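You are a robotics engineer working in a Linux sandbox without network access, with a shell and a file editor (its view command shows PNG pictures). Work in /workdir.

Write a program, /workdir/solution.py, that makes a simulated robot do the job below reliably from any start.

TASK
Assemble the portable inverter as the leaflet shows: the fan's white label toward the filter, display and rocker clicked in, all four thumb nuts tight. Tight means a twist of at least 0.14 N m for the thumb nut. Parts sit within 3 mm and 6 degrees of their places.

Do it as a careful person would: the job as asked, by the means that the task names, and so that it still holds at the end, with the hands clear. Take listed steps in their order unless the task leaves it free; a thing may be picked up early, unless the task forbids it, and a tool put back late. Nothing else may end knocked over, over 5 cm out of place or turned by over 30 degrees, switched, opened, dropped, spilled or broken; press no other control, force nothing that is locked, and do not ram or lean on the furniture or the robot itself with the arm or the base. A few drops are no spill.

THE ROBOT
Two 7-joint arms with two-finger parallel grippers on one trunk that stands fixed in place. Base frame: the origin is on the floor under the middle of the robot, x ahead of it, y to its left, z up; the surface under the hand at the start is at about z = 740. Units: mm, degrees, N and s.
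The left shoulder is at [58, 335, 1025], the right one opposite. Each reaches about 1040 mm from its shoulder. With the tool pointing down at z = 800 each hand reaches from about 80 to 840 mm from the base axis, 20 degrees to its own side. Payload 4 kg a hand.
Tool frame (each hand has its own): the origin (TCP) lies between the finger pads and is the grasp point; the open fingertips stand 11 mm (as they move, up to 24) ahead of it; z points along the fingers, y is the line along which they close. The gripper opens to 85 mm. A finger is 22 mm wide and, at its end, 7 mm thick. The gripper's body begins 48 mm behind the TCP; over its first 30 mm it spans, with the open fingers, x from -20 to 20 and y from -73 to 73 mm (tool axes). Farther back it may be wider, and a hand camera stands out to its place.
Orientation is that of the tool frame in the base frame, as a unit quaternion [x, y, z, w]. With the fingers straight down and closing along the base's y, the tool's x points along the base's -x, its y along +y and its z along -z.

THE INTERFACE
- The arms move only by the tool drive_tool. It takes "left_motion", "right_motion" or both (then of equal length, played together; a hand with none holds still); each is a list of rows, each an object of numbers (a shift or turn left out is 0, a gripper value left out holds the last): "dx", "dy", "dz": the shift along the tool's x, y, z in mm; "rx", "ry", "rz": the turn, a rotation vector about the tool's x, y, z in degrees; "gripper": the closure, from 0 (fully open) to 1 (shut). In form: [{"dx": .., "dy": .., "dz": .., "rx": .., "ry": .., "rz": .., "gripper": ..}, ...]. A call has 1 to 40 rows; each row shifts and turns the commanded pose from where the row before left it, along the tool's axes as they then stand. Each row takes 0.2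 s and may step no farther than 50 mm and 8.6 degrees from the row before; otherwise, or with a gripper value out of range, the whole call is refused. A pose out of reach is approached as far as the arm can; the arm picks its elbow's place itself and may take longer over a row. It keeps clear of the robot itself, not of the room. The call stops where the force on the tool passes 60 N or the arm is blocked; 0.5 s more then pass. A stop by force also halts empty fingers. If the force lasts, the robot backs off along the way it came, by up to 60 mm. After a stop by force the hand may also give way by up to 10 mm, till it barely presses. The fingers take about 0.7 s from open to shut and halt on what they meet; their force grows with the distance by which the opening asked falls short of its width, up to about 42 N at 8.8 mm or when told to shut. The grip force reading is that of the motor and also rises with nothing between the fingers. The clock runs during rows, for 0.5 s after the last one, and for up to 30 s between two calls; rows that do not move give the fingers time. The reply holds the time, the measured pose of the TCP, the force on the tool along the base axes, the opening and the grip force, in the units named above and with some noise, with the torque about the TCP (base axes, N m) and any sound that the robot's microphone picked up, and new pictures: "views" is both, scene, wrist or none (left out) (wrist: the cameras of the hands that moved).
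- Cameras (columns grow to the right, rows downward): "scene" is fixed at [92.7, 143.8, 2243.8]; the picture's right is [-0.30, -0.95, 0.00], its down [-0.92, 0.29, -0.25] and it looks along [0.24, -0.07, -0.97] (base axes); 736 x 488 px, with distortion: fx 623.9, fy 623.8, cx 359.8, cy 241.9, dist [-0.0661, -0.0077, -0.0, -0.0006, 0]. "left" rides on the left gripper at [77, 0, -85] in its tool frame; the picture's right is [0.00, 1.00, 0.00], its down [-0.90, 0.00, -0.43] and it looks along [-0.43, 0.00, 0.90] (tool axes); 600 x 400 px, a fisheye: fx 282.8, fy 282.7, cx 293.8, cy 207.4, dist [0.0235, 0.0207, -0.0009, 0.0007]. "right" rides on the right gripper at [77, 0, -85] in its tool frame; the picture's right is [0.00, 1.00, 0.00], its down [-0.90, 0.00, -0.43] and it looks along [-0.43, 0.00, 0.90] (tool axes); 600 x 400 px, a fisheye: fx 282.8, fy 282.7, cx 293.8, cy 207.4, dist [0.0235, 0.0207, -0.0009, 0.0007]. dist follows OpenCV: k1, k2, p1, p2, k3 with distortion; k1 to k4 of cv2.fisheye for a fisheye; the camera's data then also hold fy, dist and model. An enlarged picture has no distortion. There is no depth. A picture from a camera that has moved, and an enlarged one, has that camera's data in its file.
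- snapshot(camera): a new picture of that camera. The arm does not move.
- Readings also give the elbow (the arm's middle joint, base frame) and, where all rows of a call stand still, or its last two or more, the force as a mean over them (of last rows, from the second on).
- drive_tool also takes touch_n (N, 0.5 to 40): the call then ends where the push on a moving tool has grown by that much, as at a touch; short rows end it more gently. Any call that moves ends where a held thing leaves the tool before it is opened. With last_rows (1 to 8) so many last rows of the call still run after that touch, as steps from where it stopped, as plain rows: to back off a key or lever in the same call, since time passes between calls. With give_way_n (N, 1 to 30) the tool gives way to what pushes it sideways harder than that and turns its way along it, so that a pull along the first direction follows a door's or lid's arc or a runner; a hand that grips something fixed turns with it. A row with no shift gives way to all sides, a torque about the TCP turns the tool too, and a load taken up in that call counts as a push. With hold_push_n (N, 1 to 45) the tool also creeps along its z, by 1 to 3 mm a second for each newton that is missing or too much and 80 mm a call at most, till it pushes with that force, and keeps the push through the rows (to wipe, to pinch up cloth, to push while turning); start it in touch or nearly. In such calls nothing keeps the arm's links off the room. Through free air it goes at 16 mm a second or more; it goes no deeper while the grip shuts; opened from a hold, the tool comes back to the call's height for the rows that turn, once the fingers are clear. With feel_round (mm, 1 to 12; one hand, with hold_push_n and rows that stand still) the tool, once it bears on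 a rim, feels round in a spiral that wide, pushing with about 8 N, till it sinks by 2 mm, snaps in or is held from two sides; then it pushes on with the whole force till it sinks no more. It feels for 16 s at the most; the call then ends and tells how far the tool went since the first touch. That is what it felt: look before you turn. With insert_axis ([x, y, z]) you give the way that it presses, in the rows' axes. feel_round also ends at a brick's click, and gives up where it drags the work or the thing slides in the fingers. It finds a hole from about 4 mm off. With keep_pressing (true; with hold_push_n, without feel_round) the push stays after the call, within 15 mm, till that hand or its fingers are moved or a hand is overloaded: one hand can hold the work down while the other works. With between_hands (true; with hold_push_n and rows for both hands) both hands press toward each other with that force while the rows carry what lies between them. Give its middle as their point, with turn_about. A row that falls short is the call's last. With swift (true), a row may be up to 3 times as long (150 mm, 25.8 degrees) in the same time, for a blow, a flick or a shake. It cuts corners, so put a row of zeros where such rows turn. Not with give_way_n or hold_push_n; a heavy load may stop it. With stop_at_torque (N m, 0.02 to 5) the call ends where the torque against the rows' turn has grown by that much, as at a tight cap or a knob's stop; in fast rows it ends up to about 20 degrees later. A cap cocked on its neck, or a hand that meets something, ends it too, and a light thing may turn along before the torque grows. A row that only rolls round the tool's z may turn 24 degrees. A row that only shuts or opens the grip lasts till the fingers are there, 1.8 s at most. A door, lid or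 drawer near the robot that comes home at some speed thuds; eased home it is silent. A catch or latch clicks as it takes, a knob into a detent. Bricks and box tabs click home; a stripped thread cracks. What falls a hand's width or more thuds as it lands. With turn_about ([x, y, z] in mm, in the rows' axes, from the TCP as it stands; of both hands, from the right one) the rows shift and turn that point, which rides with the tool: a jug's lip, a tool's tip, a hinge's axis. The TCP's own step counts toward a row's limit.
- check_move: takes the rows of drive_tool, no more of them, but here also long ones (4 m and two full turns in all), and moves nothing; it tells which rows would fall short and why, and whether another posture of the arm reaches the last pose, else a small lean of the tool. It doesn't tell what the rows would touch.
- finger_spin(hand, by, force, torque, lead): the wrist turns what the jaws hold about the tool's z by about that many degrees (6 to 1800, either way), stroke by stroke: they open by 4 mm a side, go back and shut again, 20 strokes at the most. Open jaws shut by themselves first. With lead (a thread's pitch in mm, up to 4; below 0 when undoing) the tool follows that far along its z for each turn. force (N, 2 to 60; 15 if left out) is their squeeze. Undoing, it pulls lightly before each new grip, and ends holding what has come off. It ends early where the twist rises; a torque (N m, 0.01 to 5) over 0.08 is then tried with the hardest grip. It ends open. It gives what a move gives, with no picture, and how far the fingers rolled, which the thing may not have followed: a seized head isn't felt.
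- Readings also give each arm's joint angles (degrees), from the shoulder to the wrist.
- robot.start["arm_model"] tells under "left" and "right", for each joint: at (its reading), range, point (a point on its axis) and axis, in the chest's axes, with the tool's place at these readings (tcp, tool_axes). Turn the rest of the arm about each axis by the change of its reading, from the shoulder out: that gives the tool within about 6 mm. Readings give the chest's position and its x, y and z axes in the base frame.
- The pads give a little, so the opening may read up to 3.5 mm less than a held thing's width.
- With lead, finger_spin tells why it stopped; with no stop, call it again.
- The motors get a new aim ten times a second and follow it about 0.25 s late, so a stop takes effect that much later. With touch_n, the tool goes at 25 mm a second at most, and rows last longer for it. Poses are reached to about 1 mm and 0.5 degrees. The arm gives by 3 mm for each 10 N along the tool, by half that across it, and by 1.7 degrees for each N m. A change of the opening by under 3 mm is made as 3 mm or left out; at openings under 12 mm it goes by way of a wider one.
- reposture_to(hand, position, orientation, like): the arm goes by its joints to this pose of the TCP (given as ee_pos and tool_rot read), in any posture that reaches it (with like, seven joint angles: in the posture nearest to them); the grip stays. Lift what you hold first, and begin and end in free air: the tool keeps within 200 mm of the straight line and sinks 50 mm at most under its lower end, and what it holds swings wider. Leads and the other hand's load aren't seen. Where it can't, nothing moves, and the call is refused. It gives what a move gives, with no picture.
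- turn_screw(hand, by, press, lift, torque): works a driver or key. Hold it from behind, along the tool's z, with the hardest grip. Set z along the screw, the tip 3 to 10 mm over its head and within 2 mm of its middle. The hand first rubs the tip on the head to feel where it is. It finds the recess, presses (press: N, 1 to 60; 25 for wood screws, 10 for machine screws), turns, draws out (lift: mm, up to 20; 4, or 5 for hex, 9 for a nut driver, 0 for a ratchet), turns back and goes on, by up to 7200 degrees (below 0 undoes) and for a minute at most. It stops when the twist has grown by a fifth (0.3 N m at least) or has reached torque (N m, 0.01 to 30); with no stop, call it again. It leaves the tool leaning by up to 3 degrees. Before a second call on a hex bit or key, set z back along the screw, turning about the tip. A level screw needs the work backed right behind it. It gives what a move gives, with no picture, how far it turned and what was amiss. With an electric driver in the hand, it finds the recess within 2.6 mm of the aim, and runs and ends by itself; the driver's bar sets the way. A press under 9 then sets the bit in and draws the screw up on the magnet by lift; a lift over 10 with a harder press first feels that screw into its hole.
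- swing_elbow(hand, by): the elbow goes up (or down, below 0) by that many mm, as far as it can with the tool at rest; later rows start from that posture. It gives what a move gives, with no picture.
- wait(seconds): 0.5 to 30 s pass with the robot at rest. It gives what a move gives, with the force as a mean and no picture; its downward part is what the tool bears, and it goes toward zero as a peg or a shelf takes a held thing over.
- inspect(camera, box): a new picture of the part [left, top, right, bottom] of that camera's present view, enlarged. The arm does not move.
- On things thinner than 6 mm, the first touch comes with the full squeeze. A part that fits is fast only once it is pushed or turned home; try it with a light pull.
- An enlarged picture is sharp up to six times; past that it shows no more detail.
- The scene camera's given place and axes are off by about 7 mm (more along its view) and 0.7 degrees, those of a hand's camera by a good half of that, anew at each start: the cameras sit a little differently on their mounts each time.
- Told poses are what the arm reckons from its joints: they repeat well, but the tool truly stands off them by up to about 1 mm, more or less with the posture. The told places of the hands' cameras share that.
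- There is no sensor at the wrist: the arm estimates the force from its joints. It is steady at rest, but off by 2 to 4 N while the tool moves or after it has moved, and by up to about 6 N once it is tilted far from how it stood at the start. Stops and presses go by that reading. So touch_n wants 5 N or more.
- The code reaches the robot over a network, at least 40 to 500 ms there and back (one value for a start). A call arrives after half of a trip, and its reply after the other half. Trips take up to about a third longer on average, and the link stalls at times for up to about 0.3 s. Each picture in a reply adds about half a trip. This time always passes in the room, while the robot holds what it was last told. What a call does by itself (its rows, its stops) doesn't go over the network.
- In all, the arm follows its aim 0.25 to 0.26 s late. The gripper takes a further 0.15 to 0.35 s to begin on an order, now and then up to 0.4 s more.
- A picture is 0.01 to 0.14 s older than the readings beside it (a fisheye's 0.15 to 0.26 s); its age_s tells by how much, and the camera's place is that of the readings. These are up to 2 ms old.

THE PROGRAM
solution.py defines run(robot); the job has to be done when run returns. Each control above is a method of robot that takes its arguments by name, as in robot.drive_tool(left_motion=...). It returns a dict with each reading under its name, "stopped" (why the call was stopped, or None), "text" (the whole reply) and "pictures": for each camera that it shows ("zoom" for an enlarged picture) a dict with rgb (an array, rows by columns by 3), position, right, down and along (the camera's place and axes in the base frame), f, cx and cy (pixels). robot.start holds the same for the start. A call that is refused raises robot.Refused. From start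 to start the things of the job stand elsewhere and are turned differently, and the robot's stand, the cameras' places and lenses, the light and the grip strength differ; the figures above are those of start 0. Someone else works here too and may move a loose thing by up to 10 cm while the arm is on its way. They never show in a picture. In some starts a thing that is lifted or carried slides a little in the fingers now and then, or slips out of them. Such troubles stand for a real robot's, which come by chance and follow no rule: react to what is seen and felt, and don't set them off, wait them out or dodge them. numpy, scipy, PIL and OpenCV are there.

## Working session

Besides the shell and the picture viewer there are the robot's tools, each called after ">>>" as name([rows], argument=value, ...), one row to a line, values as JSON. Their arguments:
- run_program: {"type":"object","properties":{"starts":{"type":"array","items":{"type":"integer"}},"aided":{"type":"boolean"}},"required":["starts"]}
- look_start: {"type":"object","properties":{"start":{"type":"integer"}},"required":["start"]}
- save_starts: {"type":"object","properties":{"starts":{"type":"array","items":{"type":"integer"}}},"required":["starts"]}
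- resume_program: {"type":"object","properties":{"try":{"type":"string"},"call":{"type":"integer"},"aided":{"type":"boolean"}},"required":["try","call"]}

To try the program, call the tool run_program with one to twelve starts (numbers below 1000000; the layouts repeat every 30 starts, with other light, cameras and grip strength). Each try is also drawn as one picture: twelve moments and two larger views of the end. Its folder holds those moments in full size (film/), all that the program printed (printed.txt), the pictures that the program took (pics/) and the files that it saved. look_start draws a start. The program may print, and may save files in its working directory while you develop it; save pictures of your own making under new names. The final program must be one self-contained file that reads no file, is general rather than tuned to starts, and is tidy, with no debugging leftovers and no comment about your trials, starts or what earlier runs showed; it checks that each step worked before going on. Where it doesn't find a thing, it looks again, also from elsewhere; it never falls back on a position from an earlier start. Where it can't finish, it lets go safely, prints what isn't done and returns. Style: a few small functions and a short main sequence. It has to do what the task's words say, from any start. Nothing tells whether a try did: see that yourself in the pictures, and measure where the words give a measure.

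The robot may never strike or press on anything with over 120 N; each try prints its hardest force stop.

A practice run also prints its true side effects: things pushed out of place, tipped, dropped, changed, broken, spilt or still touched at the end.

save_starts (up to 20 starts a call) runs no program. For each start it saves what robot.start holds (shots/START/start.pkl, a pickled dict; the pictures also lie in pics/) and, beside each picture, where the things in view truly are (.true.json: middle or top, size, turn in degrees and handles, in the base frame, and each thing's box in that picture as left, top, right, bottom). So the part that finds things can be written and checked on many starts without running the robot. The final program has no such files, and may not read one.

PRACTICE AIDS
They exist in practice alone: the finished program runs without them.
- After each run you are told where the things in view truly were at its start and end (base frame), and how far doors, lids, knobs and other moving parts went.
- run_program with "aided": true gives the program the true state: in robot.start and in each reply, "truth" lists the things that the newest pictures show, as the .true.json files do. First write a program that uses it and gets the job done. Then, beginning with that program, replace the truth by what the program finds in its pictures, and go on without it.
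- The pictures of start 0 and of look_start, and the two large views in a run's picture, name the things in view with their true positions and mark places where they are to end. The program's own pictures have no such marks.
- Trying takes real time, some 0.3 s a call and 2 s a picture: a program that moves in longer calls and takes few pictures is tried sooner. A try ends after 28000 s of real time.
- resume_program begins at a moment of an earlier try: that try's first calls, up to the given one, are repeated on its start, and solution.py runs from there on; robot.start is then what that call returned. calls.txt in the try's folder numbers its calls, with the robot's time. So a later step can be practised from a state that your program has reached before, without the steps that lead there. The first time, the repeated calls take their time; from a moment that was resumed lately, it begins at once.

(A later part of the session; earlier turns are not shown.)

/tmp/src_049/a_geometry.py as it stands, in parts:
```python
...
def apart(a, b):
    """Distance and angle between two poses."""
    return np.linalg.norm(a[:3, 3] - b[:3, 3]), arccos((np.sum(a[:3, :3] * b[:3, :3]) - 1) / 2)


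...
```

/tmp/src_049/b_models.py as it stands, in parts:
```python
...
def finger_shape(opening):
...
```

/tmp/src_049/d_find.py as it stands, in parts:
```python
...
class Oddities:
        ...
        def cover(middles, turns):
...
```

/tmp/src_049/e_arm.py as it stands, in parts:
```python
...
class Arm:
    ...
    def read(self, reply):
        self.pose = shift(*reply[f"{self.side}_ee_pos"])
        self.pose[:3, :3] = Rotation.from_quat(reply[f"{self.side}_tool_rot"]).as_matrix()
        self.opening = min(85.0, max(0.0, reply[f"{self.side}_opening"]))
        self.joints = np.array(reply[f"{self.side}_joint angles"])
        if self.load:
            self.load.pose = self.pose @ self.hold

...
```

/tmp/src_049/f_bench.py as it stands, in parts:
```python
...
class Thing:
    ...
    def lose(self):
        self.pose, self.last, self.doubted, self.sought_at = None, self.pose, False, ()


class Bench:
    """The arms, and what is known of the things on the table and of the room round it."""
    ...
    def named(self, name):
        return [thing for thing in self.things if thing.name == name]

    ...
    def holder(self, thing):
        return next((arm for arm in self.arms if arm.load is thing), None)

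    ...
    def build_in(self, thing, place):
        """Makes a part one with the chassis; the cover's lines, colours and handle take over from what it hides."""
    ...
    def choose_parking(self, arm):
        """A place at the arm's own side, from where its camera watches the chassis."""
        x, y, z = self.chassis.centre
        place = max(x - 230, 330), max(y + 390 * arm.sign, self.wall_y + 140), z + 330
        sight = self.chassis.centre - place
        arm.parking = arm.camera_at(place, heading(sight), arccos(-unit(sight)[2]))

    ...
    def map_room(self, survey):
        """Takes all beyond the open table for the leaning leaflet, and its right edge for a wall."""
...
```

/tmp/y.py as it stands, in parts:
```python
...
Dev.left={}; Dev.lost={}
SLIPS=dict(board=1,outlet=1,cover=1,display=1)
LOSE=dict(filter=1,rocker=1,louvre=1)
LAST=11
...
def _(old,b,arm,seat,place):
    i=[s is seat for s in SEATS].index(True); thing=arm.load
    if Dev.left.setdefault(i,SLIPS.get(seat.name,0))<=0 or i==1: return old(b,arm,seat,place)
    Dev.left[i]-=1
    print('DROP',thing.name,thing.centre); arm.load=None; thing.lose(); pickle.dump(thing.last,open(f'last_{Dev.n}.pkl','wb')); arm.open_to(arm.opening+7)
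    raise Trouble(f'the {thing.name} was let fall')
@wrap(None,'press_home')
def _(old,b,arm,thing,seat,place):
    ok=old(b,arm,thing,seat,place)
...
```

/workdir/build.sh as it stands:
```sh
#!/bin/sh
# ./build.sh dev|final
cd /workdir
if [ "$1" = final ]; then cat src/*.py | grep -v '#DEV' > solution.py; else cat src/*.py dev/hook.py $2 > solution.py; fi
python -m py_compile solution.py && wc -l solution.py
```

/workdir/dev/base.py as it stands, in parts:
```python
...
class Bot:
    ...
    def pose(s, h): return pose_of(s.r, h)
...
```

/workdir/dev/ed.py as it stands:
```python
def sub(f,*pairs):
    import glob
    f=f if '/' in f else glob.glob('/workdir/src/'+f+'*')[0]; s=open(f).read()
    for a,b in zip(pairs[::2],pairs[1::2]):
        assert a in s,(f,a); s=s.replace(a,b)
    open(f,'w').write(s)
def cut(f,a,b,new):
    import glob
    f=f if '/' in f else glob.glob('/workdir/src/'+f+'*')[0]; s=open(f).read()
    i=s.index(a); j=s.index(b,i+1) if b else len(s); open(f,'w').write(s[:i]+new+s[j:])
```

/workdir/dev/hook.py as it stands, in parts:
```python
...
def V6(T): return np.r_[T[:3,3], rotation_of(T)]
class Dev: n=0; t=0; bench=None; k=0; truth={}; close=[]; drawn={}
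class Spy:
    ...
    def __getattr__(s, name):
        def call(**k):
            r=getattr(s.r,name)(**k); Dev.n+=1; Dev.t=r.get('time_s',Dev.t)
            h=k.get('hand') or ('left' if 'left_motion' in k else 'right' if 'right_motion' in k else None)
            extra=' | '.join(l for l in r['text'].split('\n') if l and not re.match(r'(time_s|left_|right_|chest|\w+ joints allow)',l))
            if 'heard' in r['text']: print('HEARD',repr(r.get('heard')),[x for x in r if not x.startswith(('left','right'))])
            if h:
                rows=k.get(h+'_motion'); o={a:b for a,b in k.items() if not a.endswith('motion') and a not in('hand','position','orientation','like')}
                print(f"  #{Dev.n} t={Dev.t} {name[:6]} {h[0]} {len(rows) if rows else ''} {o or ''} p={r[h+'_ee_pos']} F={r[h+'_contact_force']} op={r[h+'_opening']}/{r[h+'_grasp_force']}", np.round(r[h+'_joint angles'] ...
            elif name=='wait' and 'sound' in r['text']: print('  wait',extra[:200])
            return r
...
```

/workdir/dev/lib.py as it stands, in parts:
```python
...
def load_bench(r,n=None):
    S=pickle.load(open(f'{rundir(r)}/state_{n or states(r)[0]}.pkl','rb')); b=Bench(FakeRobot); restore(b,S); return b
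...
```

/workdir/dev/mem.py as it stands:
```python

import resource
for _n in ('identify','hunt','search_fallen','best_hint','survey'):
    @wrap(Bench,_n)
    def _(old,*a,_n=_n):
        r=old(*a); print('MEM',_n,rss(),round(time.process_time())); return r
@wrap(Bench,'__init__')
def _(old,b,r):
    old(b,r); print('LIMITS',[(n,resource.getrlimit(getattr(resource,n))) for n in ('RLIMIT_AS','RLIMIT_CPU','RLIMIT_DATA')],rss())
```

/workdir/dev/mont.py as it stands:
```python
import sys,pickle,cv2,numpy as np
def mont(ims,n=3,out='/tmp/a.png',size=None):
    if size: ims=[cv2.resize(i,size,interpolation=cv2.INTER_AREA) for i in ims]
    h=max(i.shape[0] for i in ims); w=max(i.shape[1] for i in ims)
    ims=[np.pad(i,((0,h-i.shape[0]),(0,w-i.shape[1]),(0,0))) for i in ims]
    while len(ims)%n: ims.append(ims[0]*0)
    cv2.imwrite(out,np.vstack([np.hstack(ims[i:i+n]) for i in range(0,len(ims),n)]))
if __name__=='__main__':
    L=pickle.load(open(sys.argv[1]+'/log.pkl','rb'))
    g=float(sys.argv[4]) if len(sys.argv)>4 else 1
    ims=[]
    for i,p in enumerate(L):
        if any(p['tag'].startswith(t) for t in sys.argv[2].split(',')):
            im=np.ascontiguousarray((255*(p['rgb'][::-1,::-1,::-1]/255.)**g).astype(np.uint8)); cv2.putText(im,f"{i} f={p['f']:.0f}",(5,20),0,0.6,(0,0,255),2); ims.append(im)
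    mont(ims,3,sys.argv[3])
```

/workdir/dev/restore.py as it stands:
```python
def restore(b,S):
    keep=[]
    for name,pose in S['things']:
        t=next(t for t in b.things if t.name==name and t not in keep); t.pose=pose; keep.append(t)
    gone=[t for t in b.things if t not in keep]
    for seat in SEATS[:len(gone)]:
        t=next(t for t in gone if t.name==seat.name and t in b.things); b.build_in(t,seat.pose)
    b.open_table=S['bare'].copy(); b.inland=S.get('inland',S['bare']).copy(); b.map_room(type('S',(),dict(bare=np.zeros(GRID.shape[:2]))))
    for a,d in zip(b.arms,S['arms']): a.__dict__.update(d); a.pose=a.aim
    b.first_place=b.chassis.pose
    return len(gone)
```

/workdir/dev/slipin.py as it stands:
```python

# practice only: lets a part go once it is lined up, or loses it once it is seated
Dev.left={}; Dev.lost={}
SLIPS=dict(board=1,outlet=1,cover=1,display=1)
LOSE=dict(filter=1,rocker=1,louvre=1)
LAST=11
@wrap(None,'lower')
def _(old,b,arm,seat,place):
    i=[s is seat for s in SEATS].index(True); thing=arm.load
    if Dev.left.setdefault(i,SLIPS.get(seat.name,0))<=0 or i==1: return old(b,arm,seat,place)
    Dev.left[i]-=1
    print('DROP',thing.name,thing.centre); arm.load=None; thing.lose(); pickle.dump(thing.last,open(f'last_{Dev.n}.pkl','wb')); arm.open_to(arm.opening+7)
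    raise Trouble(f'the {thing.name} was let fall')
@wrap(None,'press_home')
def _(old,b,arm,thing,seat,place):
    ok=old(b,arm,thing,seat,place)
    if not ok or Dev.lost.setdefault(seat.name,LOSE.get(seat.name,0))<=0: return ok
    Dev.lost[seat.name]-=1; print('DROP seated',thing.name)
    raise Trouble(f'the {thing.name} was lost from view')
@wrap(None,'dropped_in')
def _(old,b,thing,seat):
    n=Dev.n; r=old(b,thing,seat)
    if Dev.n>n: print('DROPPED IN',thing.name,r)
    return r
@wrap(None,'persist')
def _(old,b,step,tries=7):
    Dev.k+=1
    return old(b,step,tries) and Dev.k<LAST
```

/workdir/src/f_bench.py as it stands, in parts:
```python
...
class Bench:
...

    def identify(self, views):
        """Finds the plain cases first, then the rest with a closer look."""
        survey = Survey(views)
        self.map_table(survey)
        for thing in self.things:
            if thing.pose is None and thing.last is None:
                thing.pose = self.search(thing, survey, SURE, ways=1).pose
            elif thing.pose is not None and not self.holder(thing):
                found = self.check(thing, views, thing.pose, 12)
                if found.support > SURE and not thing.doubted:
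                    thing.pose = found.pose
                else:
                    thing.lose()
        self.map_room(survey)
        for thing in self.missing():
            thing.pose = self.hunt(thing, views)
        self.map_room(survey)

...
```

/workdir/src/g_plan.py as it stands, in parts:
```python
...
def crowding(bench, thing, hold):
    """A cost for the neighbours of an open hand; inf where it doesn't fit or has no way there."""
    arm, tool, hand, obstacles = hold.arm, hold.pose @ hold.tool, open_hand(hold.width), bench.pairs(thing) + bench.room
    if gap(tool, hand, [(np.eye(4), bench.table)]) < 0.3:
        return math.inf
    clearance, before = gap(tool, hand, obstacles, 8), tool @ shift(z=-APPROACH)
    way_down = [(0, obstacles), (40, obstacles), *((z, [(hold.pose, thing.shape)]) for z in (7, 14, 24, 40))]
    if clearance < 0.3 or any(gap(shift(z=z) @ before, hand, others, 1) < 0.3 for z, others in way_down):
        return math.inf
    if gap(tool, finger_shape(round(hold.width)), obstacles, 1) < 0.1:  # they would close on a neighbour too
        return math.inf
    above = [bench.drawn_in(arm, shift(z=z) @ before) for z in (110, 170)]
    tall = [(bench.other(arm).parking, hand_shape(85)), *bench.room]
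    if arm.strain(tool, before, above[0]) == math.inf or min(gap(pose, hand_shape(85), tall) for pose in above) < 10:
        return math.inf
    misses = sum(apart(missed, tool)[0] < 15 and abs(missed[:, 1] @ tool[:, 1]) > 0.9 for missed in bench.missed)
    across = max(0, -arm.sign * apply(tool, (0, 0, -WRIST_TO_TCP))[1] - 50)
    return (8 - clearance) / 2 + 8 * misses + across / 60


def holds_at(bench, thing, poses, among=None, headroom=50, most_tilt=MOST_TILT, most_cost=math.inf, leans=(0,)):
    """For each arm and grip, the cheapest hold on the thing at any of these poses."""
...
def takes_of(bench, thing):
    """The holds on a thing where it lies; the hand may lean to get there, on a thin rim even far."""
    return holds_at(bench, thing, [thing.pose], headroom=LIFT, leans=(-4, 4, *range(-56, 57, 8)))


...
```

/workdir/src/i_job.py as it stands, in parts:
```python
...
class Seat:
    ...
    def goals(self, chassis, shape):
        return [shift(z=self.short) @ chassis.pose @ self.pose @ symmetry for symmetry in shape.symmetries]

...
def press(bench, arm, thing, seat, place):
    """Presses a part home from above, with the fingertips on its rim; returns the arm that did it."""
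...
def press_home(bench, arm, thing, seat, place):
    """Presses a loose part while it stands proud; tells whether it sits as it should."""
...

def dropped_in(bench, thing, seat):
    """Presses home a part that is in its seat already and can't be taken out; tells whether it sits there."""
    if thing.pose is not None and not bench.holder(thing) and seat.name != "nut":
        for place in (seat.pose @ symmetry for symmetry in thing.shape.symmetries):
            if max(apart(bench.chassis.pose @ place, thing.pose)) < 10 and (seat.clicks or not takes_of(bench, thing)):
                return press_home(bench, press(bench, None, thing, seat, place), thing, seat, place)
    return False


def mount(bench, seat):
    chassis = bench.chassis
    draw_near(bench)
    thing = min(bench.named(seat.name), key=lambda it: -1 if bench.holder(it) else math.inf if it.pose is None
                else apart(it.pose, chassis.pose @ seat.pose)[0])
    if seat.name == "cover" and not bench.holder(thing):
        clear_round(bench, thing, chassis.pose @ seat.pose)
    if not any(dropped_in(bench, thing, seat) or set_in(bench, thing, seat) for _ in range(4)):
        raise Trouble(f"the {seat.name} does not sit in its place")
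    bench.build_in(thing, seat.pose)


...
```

```bash
cd /workdir && cat dev/mem.py; grep -E '^MEM|^HUNT |^== STEP' runs/051_start392/log.txt | awk '{print}' | sed -n '1,400p' | awk 'BEGIN{p=0} /^MEM/{gsub(/[(),]/,""); if ($4>p+25){print; p=$4}; next} {print}' | cut -c1-100 | head -70; cat src/d_find.py
```

```text
import resource
for _n in ('identify','hunt','search_fallen','best_hint','survey'):
    @wrap(Bench,_n)
    def _(old,*a,_n=_n):
        r=old(*a); print('MEM',_n,rss(),round(time.process_time())); return r
@wrap(Bench,'__init__')
def _(old,b,r):
    old(b,r); print('LIMITS',[(n,resource.getrlimit(getattr(resource,n))) for n in ('RLIMIT_AS','RLIMIT_CPU','RLIMIT_DATA')],rss())
MEM identify 229 280 17
== STEP 0 rail call=41 t=76.8 real=72 cpu=17
== STEP 1 rail call=78 t=166.1 real=140 cpu=20
== STEP 2 fan call=115 t=221.3 real=190 cpu=23
== STEP 3 filter call=152 t=279.3 real=245 cpu=27
== STEP 3 filter call=226 t=400.0 real=363 cpu=37
== STEP 3 filter call=271 t=506.4 real=461 cpu=47
HUNT filter 306
MEM best_hint 267 358 58
MEM search_fallen 345 446 69
MEM search_fallen 433 524 77
MEM search_fallen 507 629 95
== STEP 3 filter call=354 t=753.8 real=666 cpu=96
HUNT filter 392
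== STEP 3 filter call=408 t=884.7 real=761 cpu=110
HUNT filter 452
== STEP 3 filter call=468 t=1023.9 real=878 cpu=134
== STEP 4 board call=544 t=1169.9 real=1017 cpu=140
HUNT chassis 594
MEM best_hint 574 665 320
MEM search_fallen 609 741 352
HUNT board 658
== STEP 4 board call=690 t=1720.5 real=1642 cpu=427
== STEP 5 outlet call=731 t=1780.7 real=1701 cpu=430
HUNT chassis 783
HUNT outlet 799
== STEP 5 outlet call=831 t=2091.8 real=2026 cpu=560
== STEP 6 louvre call=873 t=2162.7 real=2099 cpu=566
== STEP 6 louvre call=939 t=2292.8 real=2207 cpu=575
== STEP 7 cover call=980 t=2366.1 real=2280 cpu=580
HUNT chassis 1042
HUNT cover 1106
MEM search_fallen 694 795 883
MEM search_fallen 760 862 917
HUNT chassis 1190
MEM search_fallen 810 921 1055
HUNT chassis 1274
MEM search_fallen 851 992 1266
HUNT chassis 1356
MEM search_fallen 926 1037 1359
MEM search_fallen 990 1102 1398
MEM search_fallen 986 1136 1445
HUNT chassis 1440
MEM search_fallen 1043 1187 1601
HUNT chassis 1524
MEM best_hint 1134 1220 1709
MEM search_fallen 1226 1263 1736
MEM search_fallen 1219 1320 1781
HUNT chassis 1606
MEM search_fallen 1264 1366 1943
HUNT chassis 1690
MEM search_fallen 1251 1393 2040
MEM search_fallen 1356 1457 2079
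MEM search_fallen 1353 1500 2124
HUNT chassis 1774
MEM search_fallen 1547 1570 2282
HUNT chassis 1856
MEM best_hint 1512 1598 2388
MEM search_fallen 1546 1657 2413
MEM search_fallen 1587 1694 2459
HUNT chassis 1940
MEM search_fallen 1599 1738 2612
HUNT chassis 2024
MEM search_fallen 1654 1766 2705
MEM search_fallen 1727 1829 2750
MEM search_fallen 1849 1887 2790
# ---------------------------------------------------------------- finding things

ANY = (-9, 9)
NEUTRAL = ((-0.5, -0.12), (-0.12, 0.01))
COLOURS = {  # ranges of the three tints, less those of the table
    "table": ((-0.75, 0.45), (-0.09, 0.13), (-0.045, 0.045)),
    "pale": ((-0.55, 9), (-0.5, -0.1), (-0.12, 0.0)),
    "grey": ((-0.55, 0.3), (-0.5, -0.22), (-0.12, 0.0)),
    "dull": ((-9, 0.15), *NEUTRAL),
    "mesh": ((-9, 0.6), *NEUTRAL),
    "dark": ((-9, -0.35), (-0.55, -0.05), (-0.14, 0.04)),
    "shade": ((-9, -0.15), ANY, ANY),
    "black": ((-9, -0.7), ANY, ANY),
    "label": ((-0.6, 9), ANY, ANY),
    "blue": (ANY, (-9, -0.6), ANY),
    "mint": ((-0.4, 9), (-0.36, -0.12), (-0.015, 0.16)),
    "green": (ANY, (-0.9, 0.0), (0.04, 9)),
    "yellow": (ANY, (0.25, 9), (0.08, 9)),
    "red": (ANY, (0.0, 9), (-9, -0.16)),
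}
CELL = 3.0
GRID = np.stack(np.meshgrid(np.arange(200, 1000, CELL), np.arange(-720, 780, CELL), indexing="ij"), -1)


def looks(view, colour, pixels):
    """From 0 to 1, how well these pixels match a colour."""
    tints = sample(view.tints, pixels) - view.table_tint
    low, high = np.float32(COLOURS[colour]).T
    low[0] -= view.shade
    inside = np.clip(0.5 + np.minimum(tints - low, high - tints) / np.float32([0.25, 0.06, 0.03]), 0, 1)
    return inside[..., 0] * inside[..., 1] * inside[..., 2]


def table_tint(views):
    """The tints of the bare table, the commonest warm colour in the views."""
    tints = np.vstack([view.tints[::5, ::5].reshape(-1, 3) for view in views])
    tints = tints[(tints[:, 0] > 4) & (np.abs(tints[:, 1] - 0.25) < 0.45) & (np.abs(tints[:, 2]) < 0.15)]
    warm = tints[:, 1] > np.percentile(tints[:, 1], 85) - 0.07
    return np.median(tints[warm], axis=0)


def first_hits(shape, pose, starts, ends):
    """For rays that meet the shape: which rays, where, and on what colour."""
    shares = entries(apply(inverse(pose), starts), apply(inverse(pose), ends), shape.boxes)
    hit = np.isfinite(shares.min(1))
    points = (starts + (ends - starts) * np.where(hit, shares.min(1), 0)[:, None])[hit]
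    return hit, points, np.array(shape.colours)[shares.argmin(1)[hit]]


def near_side(view, shape, pose, others):
    """Points on the shape's side toward the view, their colours, and which of them are in sight."""
    steps = np.linspace(-shape.radius, shape.radius, 36)
    ends = apply(pose, shape.middle) + np.stack(np.meshgrid(steps, steps), -1).reshape(-1, 2) @ view.pose[:3, :2].T
    _, points, colours = first_hits(shape, pose, view.eye, ends)
    return points, colours, view.sees(points, others)


def likeness(views, shape, pose, others=()):
    """From 0 to 1, how well the views show the shape's colours at this pose."""
    matches = {}
    for view in views:
        points, colours, seen = near_side(view, shape, pose, others)
        for colour in set(colours[seen]) - {""}:
            matches.setdefault(colour, []).extend(looks(view, colour, view.project(points[seen & (colours == colour)])))
    weights = [min(len(values), 15) * len(values) ** 0.25 for values in matches.values()]
    logs = [math.log(0.05 + 0.95 * np.mean(values)) for values in matches.values()]
    return math.exp(np.average(logs, weights=weights)) if matches else 0.0


def top_pattern(shape, rest):
    """Weighted (point, colour) samples of a lying shape and the table round it, as seen from above."""
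    steps, pitch = np.linspace(-shape.radius - 9, shape.radius + 9, 90, retstep=True)
    plane = np.stack(np.meshgrid(steps, steps, TABLE_Z), -1).reshape(-1, 3)
    hit, points, colours = first_hits(shape, shape.lying(rest), plane + (0, 0, 300), plane)
    outside = ndimage.distance_transform_edt(~hit.reshape(90, 90)).ravel() * pitch
    groups = {colour: points[colours == colour] for colour in sorted(set(colours) - {""})}
    shares = {colour: len(group) ** 0.3 for colour, group in groups.items()}
    groups["table"], shares["table"] = plane[(outside > 4) & (outside < 9)], 0.7 * sum(shares.values())
    pattern = []
    for colour, group in groups.items():
        chosen = np.random.default_rng(0).permutation(group)[:30]
        pattern += [(point, colour, shares[colour] / sum(shares.values()) / len(chosen)) for point in chosen]
    return pattern


class Survey:
    """Views of the table, laid out as maps of how much each cell looks like a colour at a height."""

    def __init__(self, views):
        self.views = views
        self.bare = self.layer("table", TABLE_Z)[0]

    def layer(self, colour, z):
        """The best and the mean match over the views that show each cell."""
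        points = np.dstack([GRID, np.full(GRID.shape[:2], z)])
        best, total, count = np.zeros((3, *GRID.shape[:2]), np.float32)
        for view in self.views:
            pixels = view.project(points)
            seen = sample(view.open, pixels)
            match = seen * looks(view, colour, pixels)
            best, total, count = np.maximum(best, match), total + match, count + seen
        return best, total / np.maximum(count, 1)

    def guesses(self, shape, rest, taken, barred, count=5):
        """The likeliest poses for the shape lying that way, outside the cells that are taken or barred."""
        border = int(shape.radius * 1.5 / CELL) + 6

        @functools.cache
        def layer(colour, z):
            match = self.bare if colour == "table" else sum(self.layer(colour, z)) / 2 * (1 - 0.7 * self.bare)
            return np.pad(np.where(taken, np.float32(0.6 * (colour == "table")), match * ~barred), border)

        pattern, (rows, columns) = top_pattern(shape, rest), self.bare.shape
        scores, yaws = np.zeros((2, rows, columns), np.float32)
        for yaw in np.linspace(0, 360, 4 * int(4 + shape.radius / 9), endpoint=False):
            score, turned = np.zeros_like(scores), turn(z=yaw)
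            for point, colour, weight in pattern:
                i, j = np.rint(apply(turned, point)[:2] / CELL).astype(int) + border
                score += np.float32(weight) * layer(colour, 8 * round(point[2] / 8))[i:i + rows, j:j + columns]
            yaws[score > scores] = yaw
            scores = np.maximum(scores, score)
        scores[ndimage.maximum_filter(barred, 5)] = 0
        for _ in range(count):
            peak = np.unravel_index(scores.argmax(), scores.shape)
            if scores[peak] > 0.5:
                yield shape.lying(rest, *GRID[peak], yaws[peak])
            scores[np.linalg.norm(GRID - GRID[peak], axis=2) < 20] = 0


def on_open_table(views, shape, pose, others):
    """From 0 to 1, how much of what is seen just round the shape is bare table."""
    centre, size, angle = cv2.minAreaRect(np.float32(apply(pose, shape.corners)[:, :2]))
    outline = np.insert(cv2.boxPoints((centre, np.add(size, 14).tolist(), angle)), 2, TABLE_Z, axis=1)
    points = np.linspace(outline, np.roll(outline, 1, 0), 10, endpoint=False).reshape(-1, 3)
    matches = [looks(view, "table", view.project(points[view.sees(points, [*others, (pose, shape)])]))
               for view in views]
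    return np.mean(np.hstack([*matches, np.ones(8)]))


def best_views(views, shape, pose, count=3):
    """The views that show most of the shape, the nearer ones first."""
    corners = apply(pose, shape.corners)
    merits = [view.sees(corners).mean() ** 2 / math.dist(view.eye, corners.mean(0)) for view in views]
    return [views[i] for i in np.argsort(merits)[::-1][:count] if merits[i] > 0] or views[:1]


def recognise(views, shape, pose, spans, others=()):
    """Fits the shape near a pose, either way round; the support also counts the colours on and round it."""
    views, fits = best_views(views, shape, pose), []
    about = [moved(pose, middle_of(shape, pose), (0, 0, 0, 0, 0, 180))] * (len(shape.symmetries) == 1)
    for guess in (pose, *([pose @ twin for twin in shape.twins] or about)):
        found = fit(views, shape, guess, spans, others)
        shown = max(near_side(view, shape, found.pose, others)[2].mean() for view in views)
        setting = min(1.0, 4 * shown, 0.25 + on_open_table(views, shape, found.pose, others))
        fits.append(Fit(found.pose, found.support * likeness(views, shape, found.pose, others) * setting))
    best = max(fits)
    if shape.round and best.pose[2, 2] * pose[2, 2] < -0.5:  # only a sharp look tells which way up it stands
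        return Fit(best.pose @ shape.twins[0], best.support)
    return best


def footprint(pairs, grown=0):
    """The cells under these (pose, shape) pairs."""
    cells = np.zeros(GRID.shape[:2], np.uint8)
    for pose, shape in pairs:
        corners = (apply(pose, shape.corners)[:, :2] - GRID[0, 0]) / CELL
        cv2.fillConvexPoly(cells, cv2.convexHull(np.rint(corners[:, ::-1]).astype(np.int32)), 1)
    return ndimage.maximum_filter(cells, 2 * round(grown / CELL) + 1) > 0


def at_cells(cells, points):
    return sample(np.float32(cells), (points[:, 1::-1] - GRID[0, 0, ::-1]) / CELL)


def oddness(view, shape, others, ground):
    """Quarter-size maps: from 1 where the shape's colours show unexplained to -1 where it can't be; and depth."""
    pixels = np.stack(np.meshgrid(*(np.arange(0, size, 4) for size in view.open.shape[::-1])), -1)
    rays = np.insert((pixels - view.centre) / view.focal, 2, 1, axis=2).reshape(-1, 3) @ view.pose[:3, :3].T
    ends = view.eye + rays * (TABLE_Z - view.eye[2]) / np.minimum(rays[:, 2:], -0.01)
    match = {colour: looks(view, colour, pixels).ravel() for colour in COLOURS} | {"": np.ones(len(ends))}
    known, depth = 1 - at_cells(ground, ends), np.linalg.norm(ends - view.eye, axis=1)
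    for pose, other in others:
        hit, points, colours = first_hits(other, pose, view.eye, ends)
        depth[hit] = np.minimum(depth[hit], np.linalg.norm(points - view.eye, axis=1))
        for colour in set(colours):
            which = np.flatnonzero(hit)[colours == colour]
            known[which] = np.maximum(known[which], match[colour][which])
    main = {colour for box, colour in zip(shape.boxes, shape.colours) if np.median(box[1] - box[0]) > 8}
    alike = np.max([match[colour] for colour in main], axis=0) * (1 - match["table"])
    known, alike, depth = np.float32([known, alike, depth]).reshape(3, *pixels.shape[:2])
    known = ndimage.maximum_filter(known, 3)
    return alike * (1 - known) - (1 - alike) * (1 - 0.4 * known), depth


class Oddities:
    """What views show that may be a missing shape, however it has fallen."""

    def __init__(self, views, shape, others, inland):
        ground = ndimage.binary_erosion(inland, iterations=2)
        self.shape, self.maps = shape, {view: oddness(view, shape, others, ground) for view in views}
        self.inland = ndimage.binary_erosion(ground, iterations=5)
        self.vacant = self.inland & ~footprint(others)

    def at(self, view, points):
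        """Whether a view shows these points, and how odd they look in it."""
        (odd, depth), pixels = self.maps[view], view.project(points)
        shown = sample(view.open, pixels) * (np.linalg.norm(points - view.eye, axis=-1) < sample(depth, pixels / 4) + 3)
        return np.array([shown, shown * sample(odd, pixels / 4)])

    def spots(self, count, around, reach):
        """The likeliest (score, place) of its middle; table near by that no view shows counts a little."""
        points = np.array([np.insert(GRID, 2, TABLE_Z + z, axis=2) for z in range(6, 120, 12)])
        near = np.exp(-0.5 * (np.linalg.norm(GRID - around[:2], axis=2) / reach) ** 2)
        seen, total = sum(self.at(view, points) for view in self.maps)
        total[0] += 0.2 * self.vacant
        blur = np.median(np.ptp(self.shape.corners, 0)) / 5 / CELL
        scores = ndimage.gaussian_filter(np.maximum(total / (seen + 1), 0) * self.inland, (0, blur, blur)) * near
        for _ in range(count):
            spot = points[np.unravel_index(scores.argmax(), scores.shape)]
            if scores.max() > 0.1:
                yield scores.max(), spot
            scores[:, np.linalg.norm(GRID - spot[:2], axis=2) < self.shape.radius + 30] = 0

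    def poses(self, spot, count=20):
        """Different poses near a spot at which its outline covers most of what is odd."""
        random, hull = np.random.default_rng(0), spatial.ConvexHull(self.shape.corners - self.shape.middle)
        triangles = hull.points[hull.simplices]
        areas = np.cumsum(np.linalg.norm(np.cross(*np.diff(triangles, axis=1).transpose(1, 0, 2)), axis=1))
        chosen = np.searchsorted(areas / areas[-1], np.linspace(0, 1, 160))
        points = np.einsum("ij,ijk->ik", random.dirichlet((1, 1, 1), 160), triangles[chosen])

        def cover(middles, turns):
            back = turns.inv().as_matrix()
            placed, normals = points @ back + middles[:, None], hull.equations[chosen, :3] @ back
            covers = -np.maximum(TABLE_Z - placed[..., 2], 0).sum(1)
            for view in self.maps:
                sights = (view.eye - middles) / math.dist(view.eye, spot)
                sizes = np.einsum("ijk,ik->ij", normals, sights / np.linalg.norm(sights, axis=1, keepdims=True) ** 3)
                covers += (self.at(view, placed)[1] * np.maximum(sizes, 0)).sum(1)
            return covers

        middles, turns = np.tile(spot, (3000, 1)), Rotation.random(3000, 0)
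        best = np.argsort(-cover(middles, turns))[:150]
        for size in np.geomspace(0.25, 0.03, 14):
            nudges = random.normal(size=(2, 150, 20, 3)) * size * (np.arange(20) > 0)[:, None]
            turns = Rotation.from_rotvec(nudges[0].reshape(-1, 3)) * turns[np.repeat(best, 20)]
            steps = nudges[1].reshape(-1, 3) * (np.ptp(hull.points, 0) + self.shape.radius / 2) / 3
            middles = np.repeat(middles[best], 20, 0) + turns.apply(steps)
            covers = cover(middles, turns)
            best = covers.reshape(150, 20).argmax(1) + 20 * np.arange(150)
        ranked = (shift(*middles[i]) @ turn(*turns[i].as_rotvec(degrees=True)) for i in best[np.argsort(-covers[best])])
        return self.shape.distinct(pose @ shift(*-self.shape.middle) for pose in ranked)[:count]
```

```bash
cd /workdir && cat > /tmp/e.py <<'EOF'
import sys; sys.path.insert(0,'dev')
from ed import *
sub('g','''    if gap(tool, finger_shape(round(hold.width)), obstacles, 1) < 0.1:  # they would close on a neighbour too
''','''    if gap(tool, finger_shape(max(0, round(hold.width) - 5)), obstacles, 1) < 0:  # they would pinch a neighbour too
''')
cut('i','def dropped_in(','def mount(','''def dropped_in(bench, thing, seat):
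    """Presses home a part that is in its seat already and can't be taken out; tells whether it sits there."""
    if (seat.clicks or seat.name == "filter") and thing.pose is not None and not bench.holder(thing):
        for place in (seat.pose @ symmetry for symmetry in thing.shape.symmetries):
            if max(apart(bench.chassis.pose @ place, thing.pose)) < 10:
                return press_home(bench, press(bench, None, thing, seat, place), thing, seat, place)
    return False


''')
sub('f','''    def identify(self, views):
''','''    def veiled(self, chassis):
        """Whether the loose cover is, or last was, where it may hide the chassis."""
        poses = (cover.last if cover.pose is None else cover.pose for cover in self.named("cover"))
        return any(pose is not None and math.dist(pose[:2, 3], chassis.pose[:2, 3]) < 140 for pose in poses)

    def identify(self, views):
''','''                else:
                    thing.lose()
        self.map_room(survey)
''','''                elif thing is not self.chassis or not self.veiled(thing):
                    thing.lose()
        self.map_room(survey)
''')
sub('dev/hook.py','''            r=getattr(s.r,name)(**k); Dev.n+=1;''','''            if time.time()-Dev.t0>Dev.limit: raise RuntimeError('out of practice time')
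            r=getattr(s.r,name)(**k); Dev.n+=1;''','class Dev: n=0;','class Dev: limit=1800; n=0;')
sub('dev/slipin.py','SLIPS=dict(board=1,outlet=1,cover=1,display=1)','SLIPS=dict(cover=1,display=1)','LOSE=dict(filter=1,rocker=1,louvre=1)','LOSE=dict(filter=1,rocker=1)','LAST=11','LAST=10')
EOF
python /tmp/e.py; awk 'length>120{print FILENAME": "FNR}' src/*.py; cat dev/lib.py; cat dev/fast.py dev/mem.py dev/slipin.py > /tmp/y.py; ./build.sh dev /tmp/y.py; ls runs/051_start392/*.pkl | head -40
```

```text
import sys,glob,pickle,time,os,json
sys.path.insert(0,'/workdir/dev')
exec(compile(''.join(open(f).read() for f in sorted(glob.glob('/workdir/src/*.py'))),'/workdir/solution.py','exec'))
from mont import mont
from reach import truth
np.set_printoptions(precision=2,suppress=True,linewidth=200)
def P6(x): return shift(*x[:3])@turn(*x[3:])
def V6(T): return np.r_[T[:3,3],rotation_of(T)]
def overlay(view,items,g=0.7,others=()):
    im=np.ascontiguousarray((255*(view.image[...,::-1]/255)**g).astype('u1'))
    for k,(pose,shape) in enumerate(items):
        P,W=marks_from(view,shape,pose); s=visible_marks(view,shape,pose,others)
        a=view.project(P[s]); t=unit(view.project(P[s]+0.1*W[s])-a)
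        for u,v in zip(a,t): cv2.line(im,tuple(((u-2.5*v)*16).astype(int)),tuple(((u+2.5*v)*16).astype(int)),[(0,0,255),(0,255,0),(255,0,255),(0,255,255)][k%4],1,cv2.LINE_AA,4)
    return np.ascontiguousarray(im[::-1,::-1])
NAMES={'inverter chassis':'chassis','board rail':'rail','tested circuit board':'board','case fan':'fan','air filter':'filter','louvred end plate':'louvre','outlet end plate':'outlet','inverter cover':'cover','thumb nut':'nut','display module':'display','power rocker':'rocker','plate stand':'stand'}
from shots import start as shot_start
def unpickle(f):
    f=open(f,'rb'); out=[]
    while True:
        try: out.append(pickle.load(f))
        except EOFError: return out
def rundir(r): return glob.glob(f'/workdir/runs/{r}')[0]
def load_views(r,want=None):
    d=rundir(r); M=unpickle(d+'/views.pkl'); F=sorted(glob.glob(d+'/pics/*zoom.png'),key=lambda f:int(os.path.basename(f).split('_')[0])); V={}
    tint={m['side']:m['tint'] for m in M if m['tint'] is not None}; err={m['side']:m['err'] for m in M}
    st=glob.glob(d+'/state_*.pkl')
    if st:
        for h,a in zip(('right','left'),pickle.load(open(st[0],'rb'))['arms']): tint[h]=a['table_tint']; err[h]=a['mount_error']
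    for m,f in zip(M,F[-len(M):]):
        if want and not want(m): continue
        v=View(dict(rgb=cv2.imread(f)[...,::-1],f=m['f'],cx=m['c'][0],cy=m['c'][1]),m['pose']@inverse(m['err'])@err[m['side']],tint.get(m['side']))
        if m['box'] not in PAD_BOXES: v.block(m['tool'],finger_shape(round(m['opening'])))
        v.m=m; V[m['n']]=v
    return V
def states(r): return sorted(int(f.split('_')[-1][:-4]) for f in glob.glob(rundir(r)+'/state_*.pkl'))
class FakeRobot: start=shot_start(0)
def load_bench(r,n=None):
    S=pickle.load(open(f'{rundir(r)}/state_{n or states(r)[0]}.pkl','rb')); b=Bench(FakeRobot); restore(b,S); return b
exec(open('/workdir/dev/restore.py').read())
exec(open('/workdir/dev/meas.py').read())
2413 solution.py
runs/051_start392/fetch_115.pkl
runs/051_start392/fetch_152.pkl
runs/051_start392/fetch_226.pkl
runs/051_start392/fetch_271.pkl
runs/051_start392/fetch_354.pkl
runs/051_start392/fetch_408.pkl
runs/051_start392/fetch_41.pkl
runs/051_start392/fetch_468.pkl
runs/051_start392/fetch_544.pkl
runs/051_start392/fetch_690.pkl
runs/051_start392/fetch_731.pkl
runs/051_start392/fetch_78.pkl
runs/051_start392/fetch_831.pkl
runs/051_start392/fetch_873.pkl
runs/051_start392/fetch_939.pkl
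runs/051_start392/fetch_980.pkl
runs/051_start392/fits.pkl
runs/051_start392/hunt_1042.pkl
runs/051_start392/hunt_1106.pkl
runs/051_start392/hunt_1190.pkl
runs/051_start392/hunt_1274.pkl
runs/051_start392/hunt_1356.pkl
runs/051_start392/hunt_1440.pkl
runs/051_start392/hunt_1524.pkl
runs/051_start392/hunt_1606.pkl
runs/051_start392/hunt_1690.pkl
runs/051_start392/hunt_1774.pkl
runs/051_start392/hunt_1856.pkl
runs/051_start392/hunt_1940.pkl
runs/051_start392/hunt_2024.pkl
runs/051_start392/hunt_306.pkl
runs/051_start392/hunt_392.pkl
runs/051_start392/hunt_452.pkl
runs/051_start392/hunt_594.pkl
runs/051_start392/hunt_658.pkl
runs/051_start392/hunt_783.pkl
runs/051_start392/hunt_799.pkl
runs/051_start392/last_1019.pkl
runs/051_start392/last_570.pkl
runs/051_start392/last_758.pkl
```

```bash
cd /workdir && export OMP_NUM_THREADS=1 OPENBLAS_NUM_THREADS=1 && cat > /tmp/t.py <<'EOF'
exec(open('/workdir/dev/lib.py').read())
import collections
for r,n in (('051_start392',226),('051_start395',298),('051_start403',282),('051_start408',231)):
    b=load_bench(r,n); t=b.named('filter')[0]
    print(r,[(h.grip.width,h.lean,round(h.cost)) for h in takes_of(b,t).values()][:8], min(max(apart(b.chassis.pose@SEATS[3].pose@s,t.pose)) for s in t.shape.symmetries))
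_g=gap; rej=collections.Counter(); cur=[None]
def gap(pose,shape,others,enough=40.):
    g=_g(pose,shape,others,enough)
    f=sys._getframe(1)
    if f.f_code.co_name=='crowding' and len(shape.boxes)==8 and g<0: rej[cur[0],f.f_locals['hold'].grip.width,abs(f.f_locals['hold'].lean)>8]+=1
    return g
for d in sorted(glob.glob('/workdir/dev/states/L*.pkl'))[::2]:
    b=Bench(FakeRobot); restore(b,pickle.load(open(d,'rb')))
    for a in b.arms: b.choose_parking(a)
    for seat in SEATS[:11]:
        t=next((t for t in b.named(seat.name) if t.pose is not None),None)
        if t is None: continue
        cur[0]='take '+t.name; takes_of(b,t); cur[0]='give '+t.name; holds_at(b,t,seat.goals(b.chassis,t.shape),**seat.limits); b.build_in(t,seat.pose)
print(rej)
EOF
python /tmp/t.py; sed -n 1,60p dev/t_fallen.py
```

```text
051_start392 [(3.8, -56, 68), (3.8, 56, 68)] 2.7795753967412518
051_start395 [] 2.6705044862318617
051_start403 [(3.8, -56, 67), (3.8, 56, 67)] 0.9893613310526085
051_start408 [] 4.487758096505636
Counter({('take filter', 60, False): 256, ('give fan', 60, False): 224, ('give outlet', 2.5, False): 43, ('take filter', 3.8, False): 37, ('take outlet', 2.5, True): 24, ('take rocker', 24.5, False): 2, ('take fan', 60, False): 1})
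# offline: can a fallen part be planned into its seat?  python dev/t_fallen.py SEED N [names] ; ONE=seed,i reruns one case
import sys; A=sys.argv[1:]; sys.argv=['x','none']
exec(open('/workdir/dev/t_plan.py').read())
import io
RESTS=dict(rail=[turn(x=-90),turn(x=90),turn(x=180),turn(x=145),np.eye(4)],fan=[turn(y=90),turn(y=-90),np.eye(4)],filter=[turn(y=90)],
  outlet=[turn(y=-90),turn(y=76),turn(y=90)],louvre=[turn(y=-90),turn(y=73)],board=[np.eye(4)],cover=[np.eye(4)],
  display=[np.eye(4),turn(x=180),turn(x=71)],rocker=[np.eye(4),turn(x=180),turn(x=72),turn(y=73),turn(y=158)],nut=[turn(x=180),turn(x=180),turn(x=90),np.eye(4)])
names=A[2:] or list(RESTS); files=sorted(glob.glob('/workdir/dev/states/L*.pkl'))
def case(seed,i):
    rng=np.random.default_rng([seed,i]); f=files[rng.integers(len(files))]; name=names[i%len(names)]
    R=Fake(); b=_B(R); restore(b,pickle.load(open(f,'rb'))); R.bind(b)
    for a in b.arms: b.choose_parking(a)
    ks=[k for k,s in enumerate(SEATS) if s.name==name]; k=ks[rng.integers(len(ks))]
    for s in SEATS[:k]: b.build_in(b.named(s.name)[0],s.pose)
    with contextlib.redirect_stdout(io.StringIO()): draw_near(b); stand_clear(b)
    t=b.named(name)[0]; goal=(b.chassis.pose@SEATS[k].pose)[:2,3]
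    if t.pose is None: return
    for o in b.named(name)[1:]: o.name='spare'
    rest=RESTS[name][rng.integers(len(RESTS[name]))]; ground=ndimage.binary_fill_holes(b.open_table)
    for _ in range(200):
        u=rng.random()**2; p=t.centre[:2]*(1-u)+goal*u+rng.normal(size=2)*25; pose=t.shape.lying(rest,*p,rng.uniform(0,360))
        if gap(pose,t.shape,b.pairs(t)+b.room)>1 and ground[footprint([(pose,t.shape)])].all(): break
    else: return
    t.pose=pose; return b,t,k,f'{seed},{i} {f[-7:-4]} {name} up={pose[2,:3].round(1)} at={p.round()} gap={gap(pose,t.shape,b.pairs(t)+b.room):.0f}'
if A[1]!='0':
  for i in [int(os.environ['ONE'])] if 'ONE' in os.environ else range(int(A[1])):
    c=case(int(A[0]),i)
    if not c: continue
    b,t,k,tag=c; o=io.StringIO()
    with contextlib.redirect_stdout(o):
        try:
            for _ in range(4):
                try: mount(b,SEATS[k]); res='ok'; break
                except Trouble as e:
                    if 'drawn out' not in str(e) or _==3: raise
                    tag+=' DRAG'; stand_clear(b); b.open_table|=footprint(b.pairs(),12)
        except Trouble as e: res='FAIL '+str(e)+' @'+'>'.join(f.name for f in traceback.extract_tb(e.__traceback__)[-4:])
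    s=o.getvalue(); print(res,tag,'n=%d'%s.count('['+'r')+'+%d'%s.count('[l'),'!!'*('!!' in s),s if 'ONE' in os.environ else '',flush=True)
```

```bash
cd /workdir && export OMP_NUM_THREADS=1 OPENBLAS_NUM_THREADS=1 && (nice -n 19 timeout 1700 python dev/t_fallen.py 77 150 > /tmp/fallen_new 2>&1 &)
```

```text
(no output)
```

>>> run_program(starts=[392,395,403,408])

```text
start 392: the program ran to its end; ended at 1341 s after 691 calls; force stops 0; side effects: none; picture: runs/052_start392/film.png
truly, at the start (base frame, mm): inverter chassis middle [523.0, -58.0, 786.0], turned -95.0 degrees; board rail middle [425.0, -9.0, 749.0], turned 88.0 degrees; board rail middle [359.0, -57.0, 749.0], turned 75.0 degrees; tested circuit board middle [427.0, 268.0, 764.0], turned 133.0 degrees; case fan middle [391.0, -234.0, 770.0], turned -98.0 degrees; air filter middle [593.0, -305.0, 777.0], turned -86.0 degrees; louvred end plate middle [506.0, -312.0, 754.0], turned -176.0 degrees; outlet end plate middle [590.0, -253.0, 785.0], turned -86.0 degrees; inverter cover middle [601.0, 277.0, 795.0], turned -89.0 degrees; thumb nut middle [425.0, -481.0, 746.0], turned 63.0 degrees; thumb nut middle [375.0, -362.0, 746.0], turned 21.0 degrees; thumb nut middle [636.0, -21.0, 746.0], turned -162.0 degrees; thumb nut middle [676.0, -90.0, 746.0], turned -143.0 degrees; display module middle [518.0, -469.0, 749.0], turned -109.0 degrees; power rocker middle [623.0, -455.0, 751.0], turned -159.0 degrees; plate stand middle [593.0, -305.0, 758.0], turned -86.0 degrees
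truly, at the end (base frame, mm): inverter chassis middle [524.0, -58.0, 786.0], turned -95.0 degrees; board rail middle [563.0, -54.0, 755.0], turned -95.0 degrees; board rail middle [485.0, -47.0, 755.0], turned 85.0 degrees; tested circuit board middle [525.0, -50.0, 778.0], turned 175.0 degrees; case fan middle [515.0, -154.0, 776.0], turned 23.0 degrees; air filter middle [514.0, -170.0, 776.0], turned -95.0 degrees; louvred end plate middle [513.0, -186.0, 784.0], turned -95.0 degrees; outlet end plate middle [534.0, 57.0, 784.0], turned -95.0 degrees; inverter cover middle [523.0, -59.0, 801.0], turned -95.0 degrees; thumb nut middle [425.0, -481.0, 746.0], turned 63.0 degrees; thumb nut middle [375.0, -362.0, 746.0], turned 21.0 degrees; thumb nut middle [636.0, -21.0, 746.0], turned -162.0 degrees; thumb nut middle [676.0, -90.0, 746.0], turned -143.0 degrees; display module middle [530.0, 21.0, 823.0], turned -95.0 degrees; power rocker middle [516.0, -138.0, 824.0], turned -95.0 degrees; plate stand middle [593.0, -305.0, 758.0], turned -86.0 degrees

start 395: the program ran to its end; ended at 1476 s after 726 calls; force stops 0; side effects: none; picture: runs/052_start395/film.png
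truly, at the start (base frame, mm): inverter chassis middle [627.0, 85.0, 786.0], turned -73.0 degrees; board rail middle [484.0, 108.0, 749.0], turned -101.0 degrees; board rail middle [397.0, 152.0, 749.0], turned -89.0 degrees; tested circuit board middle [457.0, 311.0, 764.0], turned -93.0 degrees; case fan middle [474.0, -95.0, 770.0], turned -96.0 degrees; air filter middle [633.0, -158.0, 777.0], turned -90.0 degrees; louvred end plate middle [500.0, -224.0, 750.0], turned -161.0 degrees; outlet end plate middle [633.0, -107.0, 785.0], turned -90.0 degrees; inverter cover middle [625.0, 515.0, 795.0], turned 59.0 degrees; thumb nut middle [620.0, -376.0, 746.0], turned 84.0 degrees; thumb nut middle [419.0, -242.0, 746.0], turned -149.0 degrees; thumb nut middle [722.0, -102.0, 746.0], turned -55.0 degrees; thumb nut middle [492.0, -406.0, 746.0], turned 92.0 degrees; display module middle [483.0, -18.0, 749.0], turned -167.0 degrees; power rocker middle [414.0, -31.0, 751.0], turned 68.0 degrees; plate stand middle [633.0, -158.0, 758.0], turned -90.0 degrees
truly, at the end (base frame, mm): inverter chassis middle [608.0, 83.0, 786.0], turned -81.0 degrees; board rail middle [646.0, 97.0, 755.0], turned -81.0 degrees; board rail middle [568.0, 85.0, 755.0], turned 99.0 degrees; tested circuit board middle [607.0, 91.0, 778.0], turned -171.0 degrees; case fan middle [623.0, -12.0, 776.0], turned 33.0 degrees; air filter middle [626.0, -27.0, 776.0], turned -81.0 degrees; louvred end plate middle [629.0, -43.0, 784.0], turned -81.0 degrees; outlet end plate middle [590.0, 197.0, 784.0], turned -81.0 degrees; inverter cover middle [608.0, 82.0, 801.0], turned -81.0 degrees; thumb nut middle [620.0, -376.0, 746.0], turned 84.0 degrees; thumb nut middle [419.0,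 -242.0, 746.0], turned -149.0 degrees; thumb nut middle [722.0, -102.0, 746.0], turned -55.0 degrees; thumb nut middle [492.0, -406.0, 746.0], turned 92.0 degrees; display module middle [595.0, 161.0, 823.0], turned 99.0 degrees; power rocker middle [620.0, 3.0, 824.0], turned 99.0 degrees; plate stand middle [633.0, -158.0, 758.0], turned -90.0 degrees

start 403: the program ran to its end; ended at 1330 s after 704 calls; force stops 0; side effects: none; picture: runs/052_start403/film.png
truly, at the start (base frame, mm): inverter chassis middle [632.0, 148.0, 786.0], turned -93.0 degrees; board rail middle [502.0, 121.0, 749.0], turned -91.0 degrees; board rail middle [453.0, 109.0, 749.0], turned 96.0 degrees; tested circuit board middle [509.0, 439.0, 764.0], turned -177.0 degrees; case fan middle [535.0, -93.0, 770.0], turned -58.0 degrees; air filter middle [687.0, -155.0, 777.0], turned -66.0 degrees; louvred end plate middle [729.0, -248.0, 755.0], turned -66.0 degrees; outlet end plate middle [666.0, -108.0, 785.0], turned -66.0 degrees; inverter cover middle [723.0, 470.0, 795.0], turned 34.0 degrees; thumb nut middle [653.0, -20.0, 746.0], turned -16.0 degrees; thumb nut middle [497.0, -24.0, 746.0], turned -80.0 degrees; thumb nut middle [737.0, 103.0, 746.0], turned -176.0 degrees; thumb nut middle [452.0, -267.0, 746.0], turned 24.0 degrees; display module middle [463.0, -147.0, 749.0], turned 95.0 degrees; power rocker middle [583.0, -309.0, 751.0], turned 64.0 degrees; plate stand middle [687.0, -155.0, 758.0], turned -66.0 degrees
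truly, at the end (base frame, mm): inverter chassis middle [632.0, 147.0, 786.0], turned -93.0 degrees; board rail middle [671.0, 153.0, 755.0], turned -93.0 degrees; board rail middle [593.0, 157.0, 755.0], turned 87.0 degrees; tested circuit board middle [633.0, 155.0, 778.0], turned 177.0 degrees; case fan middle [627.0, 51.0, 776.0], turned 26.0 degrees; air filter middle [626.0, 35.0, 776.0], turned -93.0 degrees; louvred end plate middle [625.0, 19.0, 784.0], turned -93.0 degrees; outlet end plate middle [638.0, 263.0, 784.0], turned -93.0 degrees; inverter cover middle [632.0, 147.0, 801.0], turned -93.0 degrees; thumb nut middle [653.0, -20.0, 746.0], turned -16.0 degrees; thumb nut middle [497.0, -24.0, 746.0], turned -80.0 degrees; thumb nut middle [471.0, 54.0, 746.0], turned -53.0 degrees; thumb nut middle [452.0, -267.0, 746.0], turned 24.0 degrees; display module middle [635.0, 227.0, 823.0], turned 87.0 degrees; power rocker middle [628.0, 67.0, 824.0], turned 87.0 degrees; plate stand middle [687.0, -155.0, 758.0], turned -66.0 degrees

start 408: the program ran to its end; ended at 1391 s after 745 calls; force stops 0; side effects: none; picture: runs/052_start408/film.png
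truly, at the start (base frame, mm): inverter chassis middle [583.0, 89.0, 786.0], turned 74.0 degrees; board rail middle [409.0, 87.0, 749.0], turned 80.0 degrees; board rail middle [331.0, 51.0, 749.0], turned -91.0 degrees; tested circuit board middle [406.0, 470.0, 764.0], turned -4.0 degrees; case fan middle [385.0, -90.0, 770.0], turned -84.0 degrees; air filter middle [558.0, -164.0, 777.0], turned -93.0 degrees; louvred end plate middle [409.0, -284.0, 750.0], turned -121.0 degrees; outlet end plate middle [560.0, -112.0, 785.0], turned -93.0 degrees; inverter cover middle [565.0, 437.0, 795.0], turned -88.0 degrees; thumb nut middle [449.0, -179.0, 746.0], turned -32.0 degrees; thumb nut middle [370.0, -32.0, 746.0], turned -119.0 degrees; thumb nut middle [466.0, -105.0, 746.0], turned -162.0 degrees; thumb nut middle [529.0, -340.0, 746.0], turned -129.0 degrees; display module middle [367.0, -148.0, 749.0], turned -154.0 degrees; power rocker middle [708.0, -200.0, 751.0], turned 83.0 degrees; plate stand middle [558.0, -164.0, 758.0], turned -93.0 degrees
truly, at the end (base frame, mm): inverter chassis middle [584.0, 90.0, 786.0], turned 74.0 degrees; board rail middle [544.0, 93.0, 755.0], turned 74.0 degrees; board rail middle [619.0, 71.0, 755.0], turned -106.0 degrees; tested circuit board middle [582.0, 81.0, 778.0], turned -16.0 degrees; case fan middle [610.0, 182.0, 776.0], turned -175.0 degrees; air filter middle [615.0, 197.0, 776.0], turned -106.0 degrees; louvred end plate middle [619.0, 213.0, 784.0], turned 74.0 degrees; outlet end plate middle [552.0, -22.0, 784.0], turned 74.0 degrees; inverter cover middle [585.0, 90.0, 801.0], turned 74.0 degrees; thumb nut middle [449.0, -179.0, 746.0], turned -32.0 degrees; thumb nut middle [370.0,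 -32.0, 746.0], turned -119.0 degrees; thumb nut middle [466.0, -105.0, 746.0], turned -162.0 degrees; thumb nut middle [529.0, -340.0, 746.0], turned -129.0 degrees; display module middle [562.0, 13.0, 823.0], turned -106.0 degrees; power rocker middle [607.0, 167.0, 825.0], turned 74.0 degrees; plate stand middle [558.0, -164.0, 758.0], turned -93.0 degrees
```

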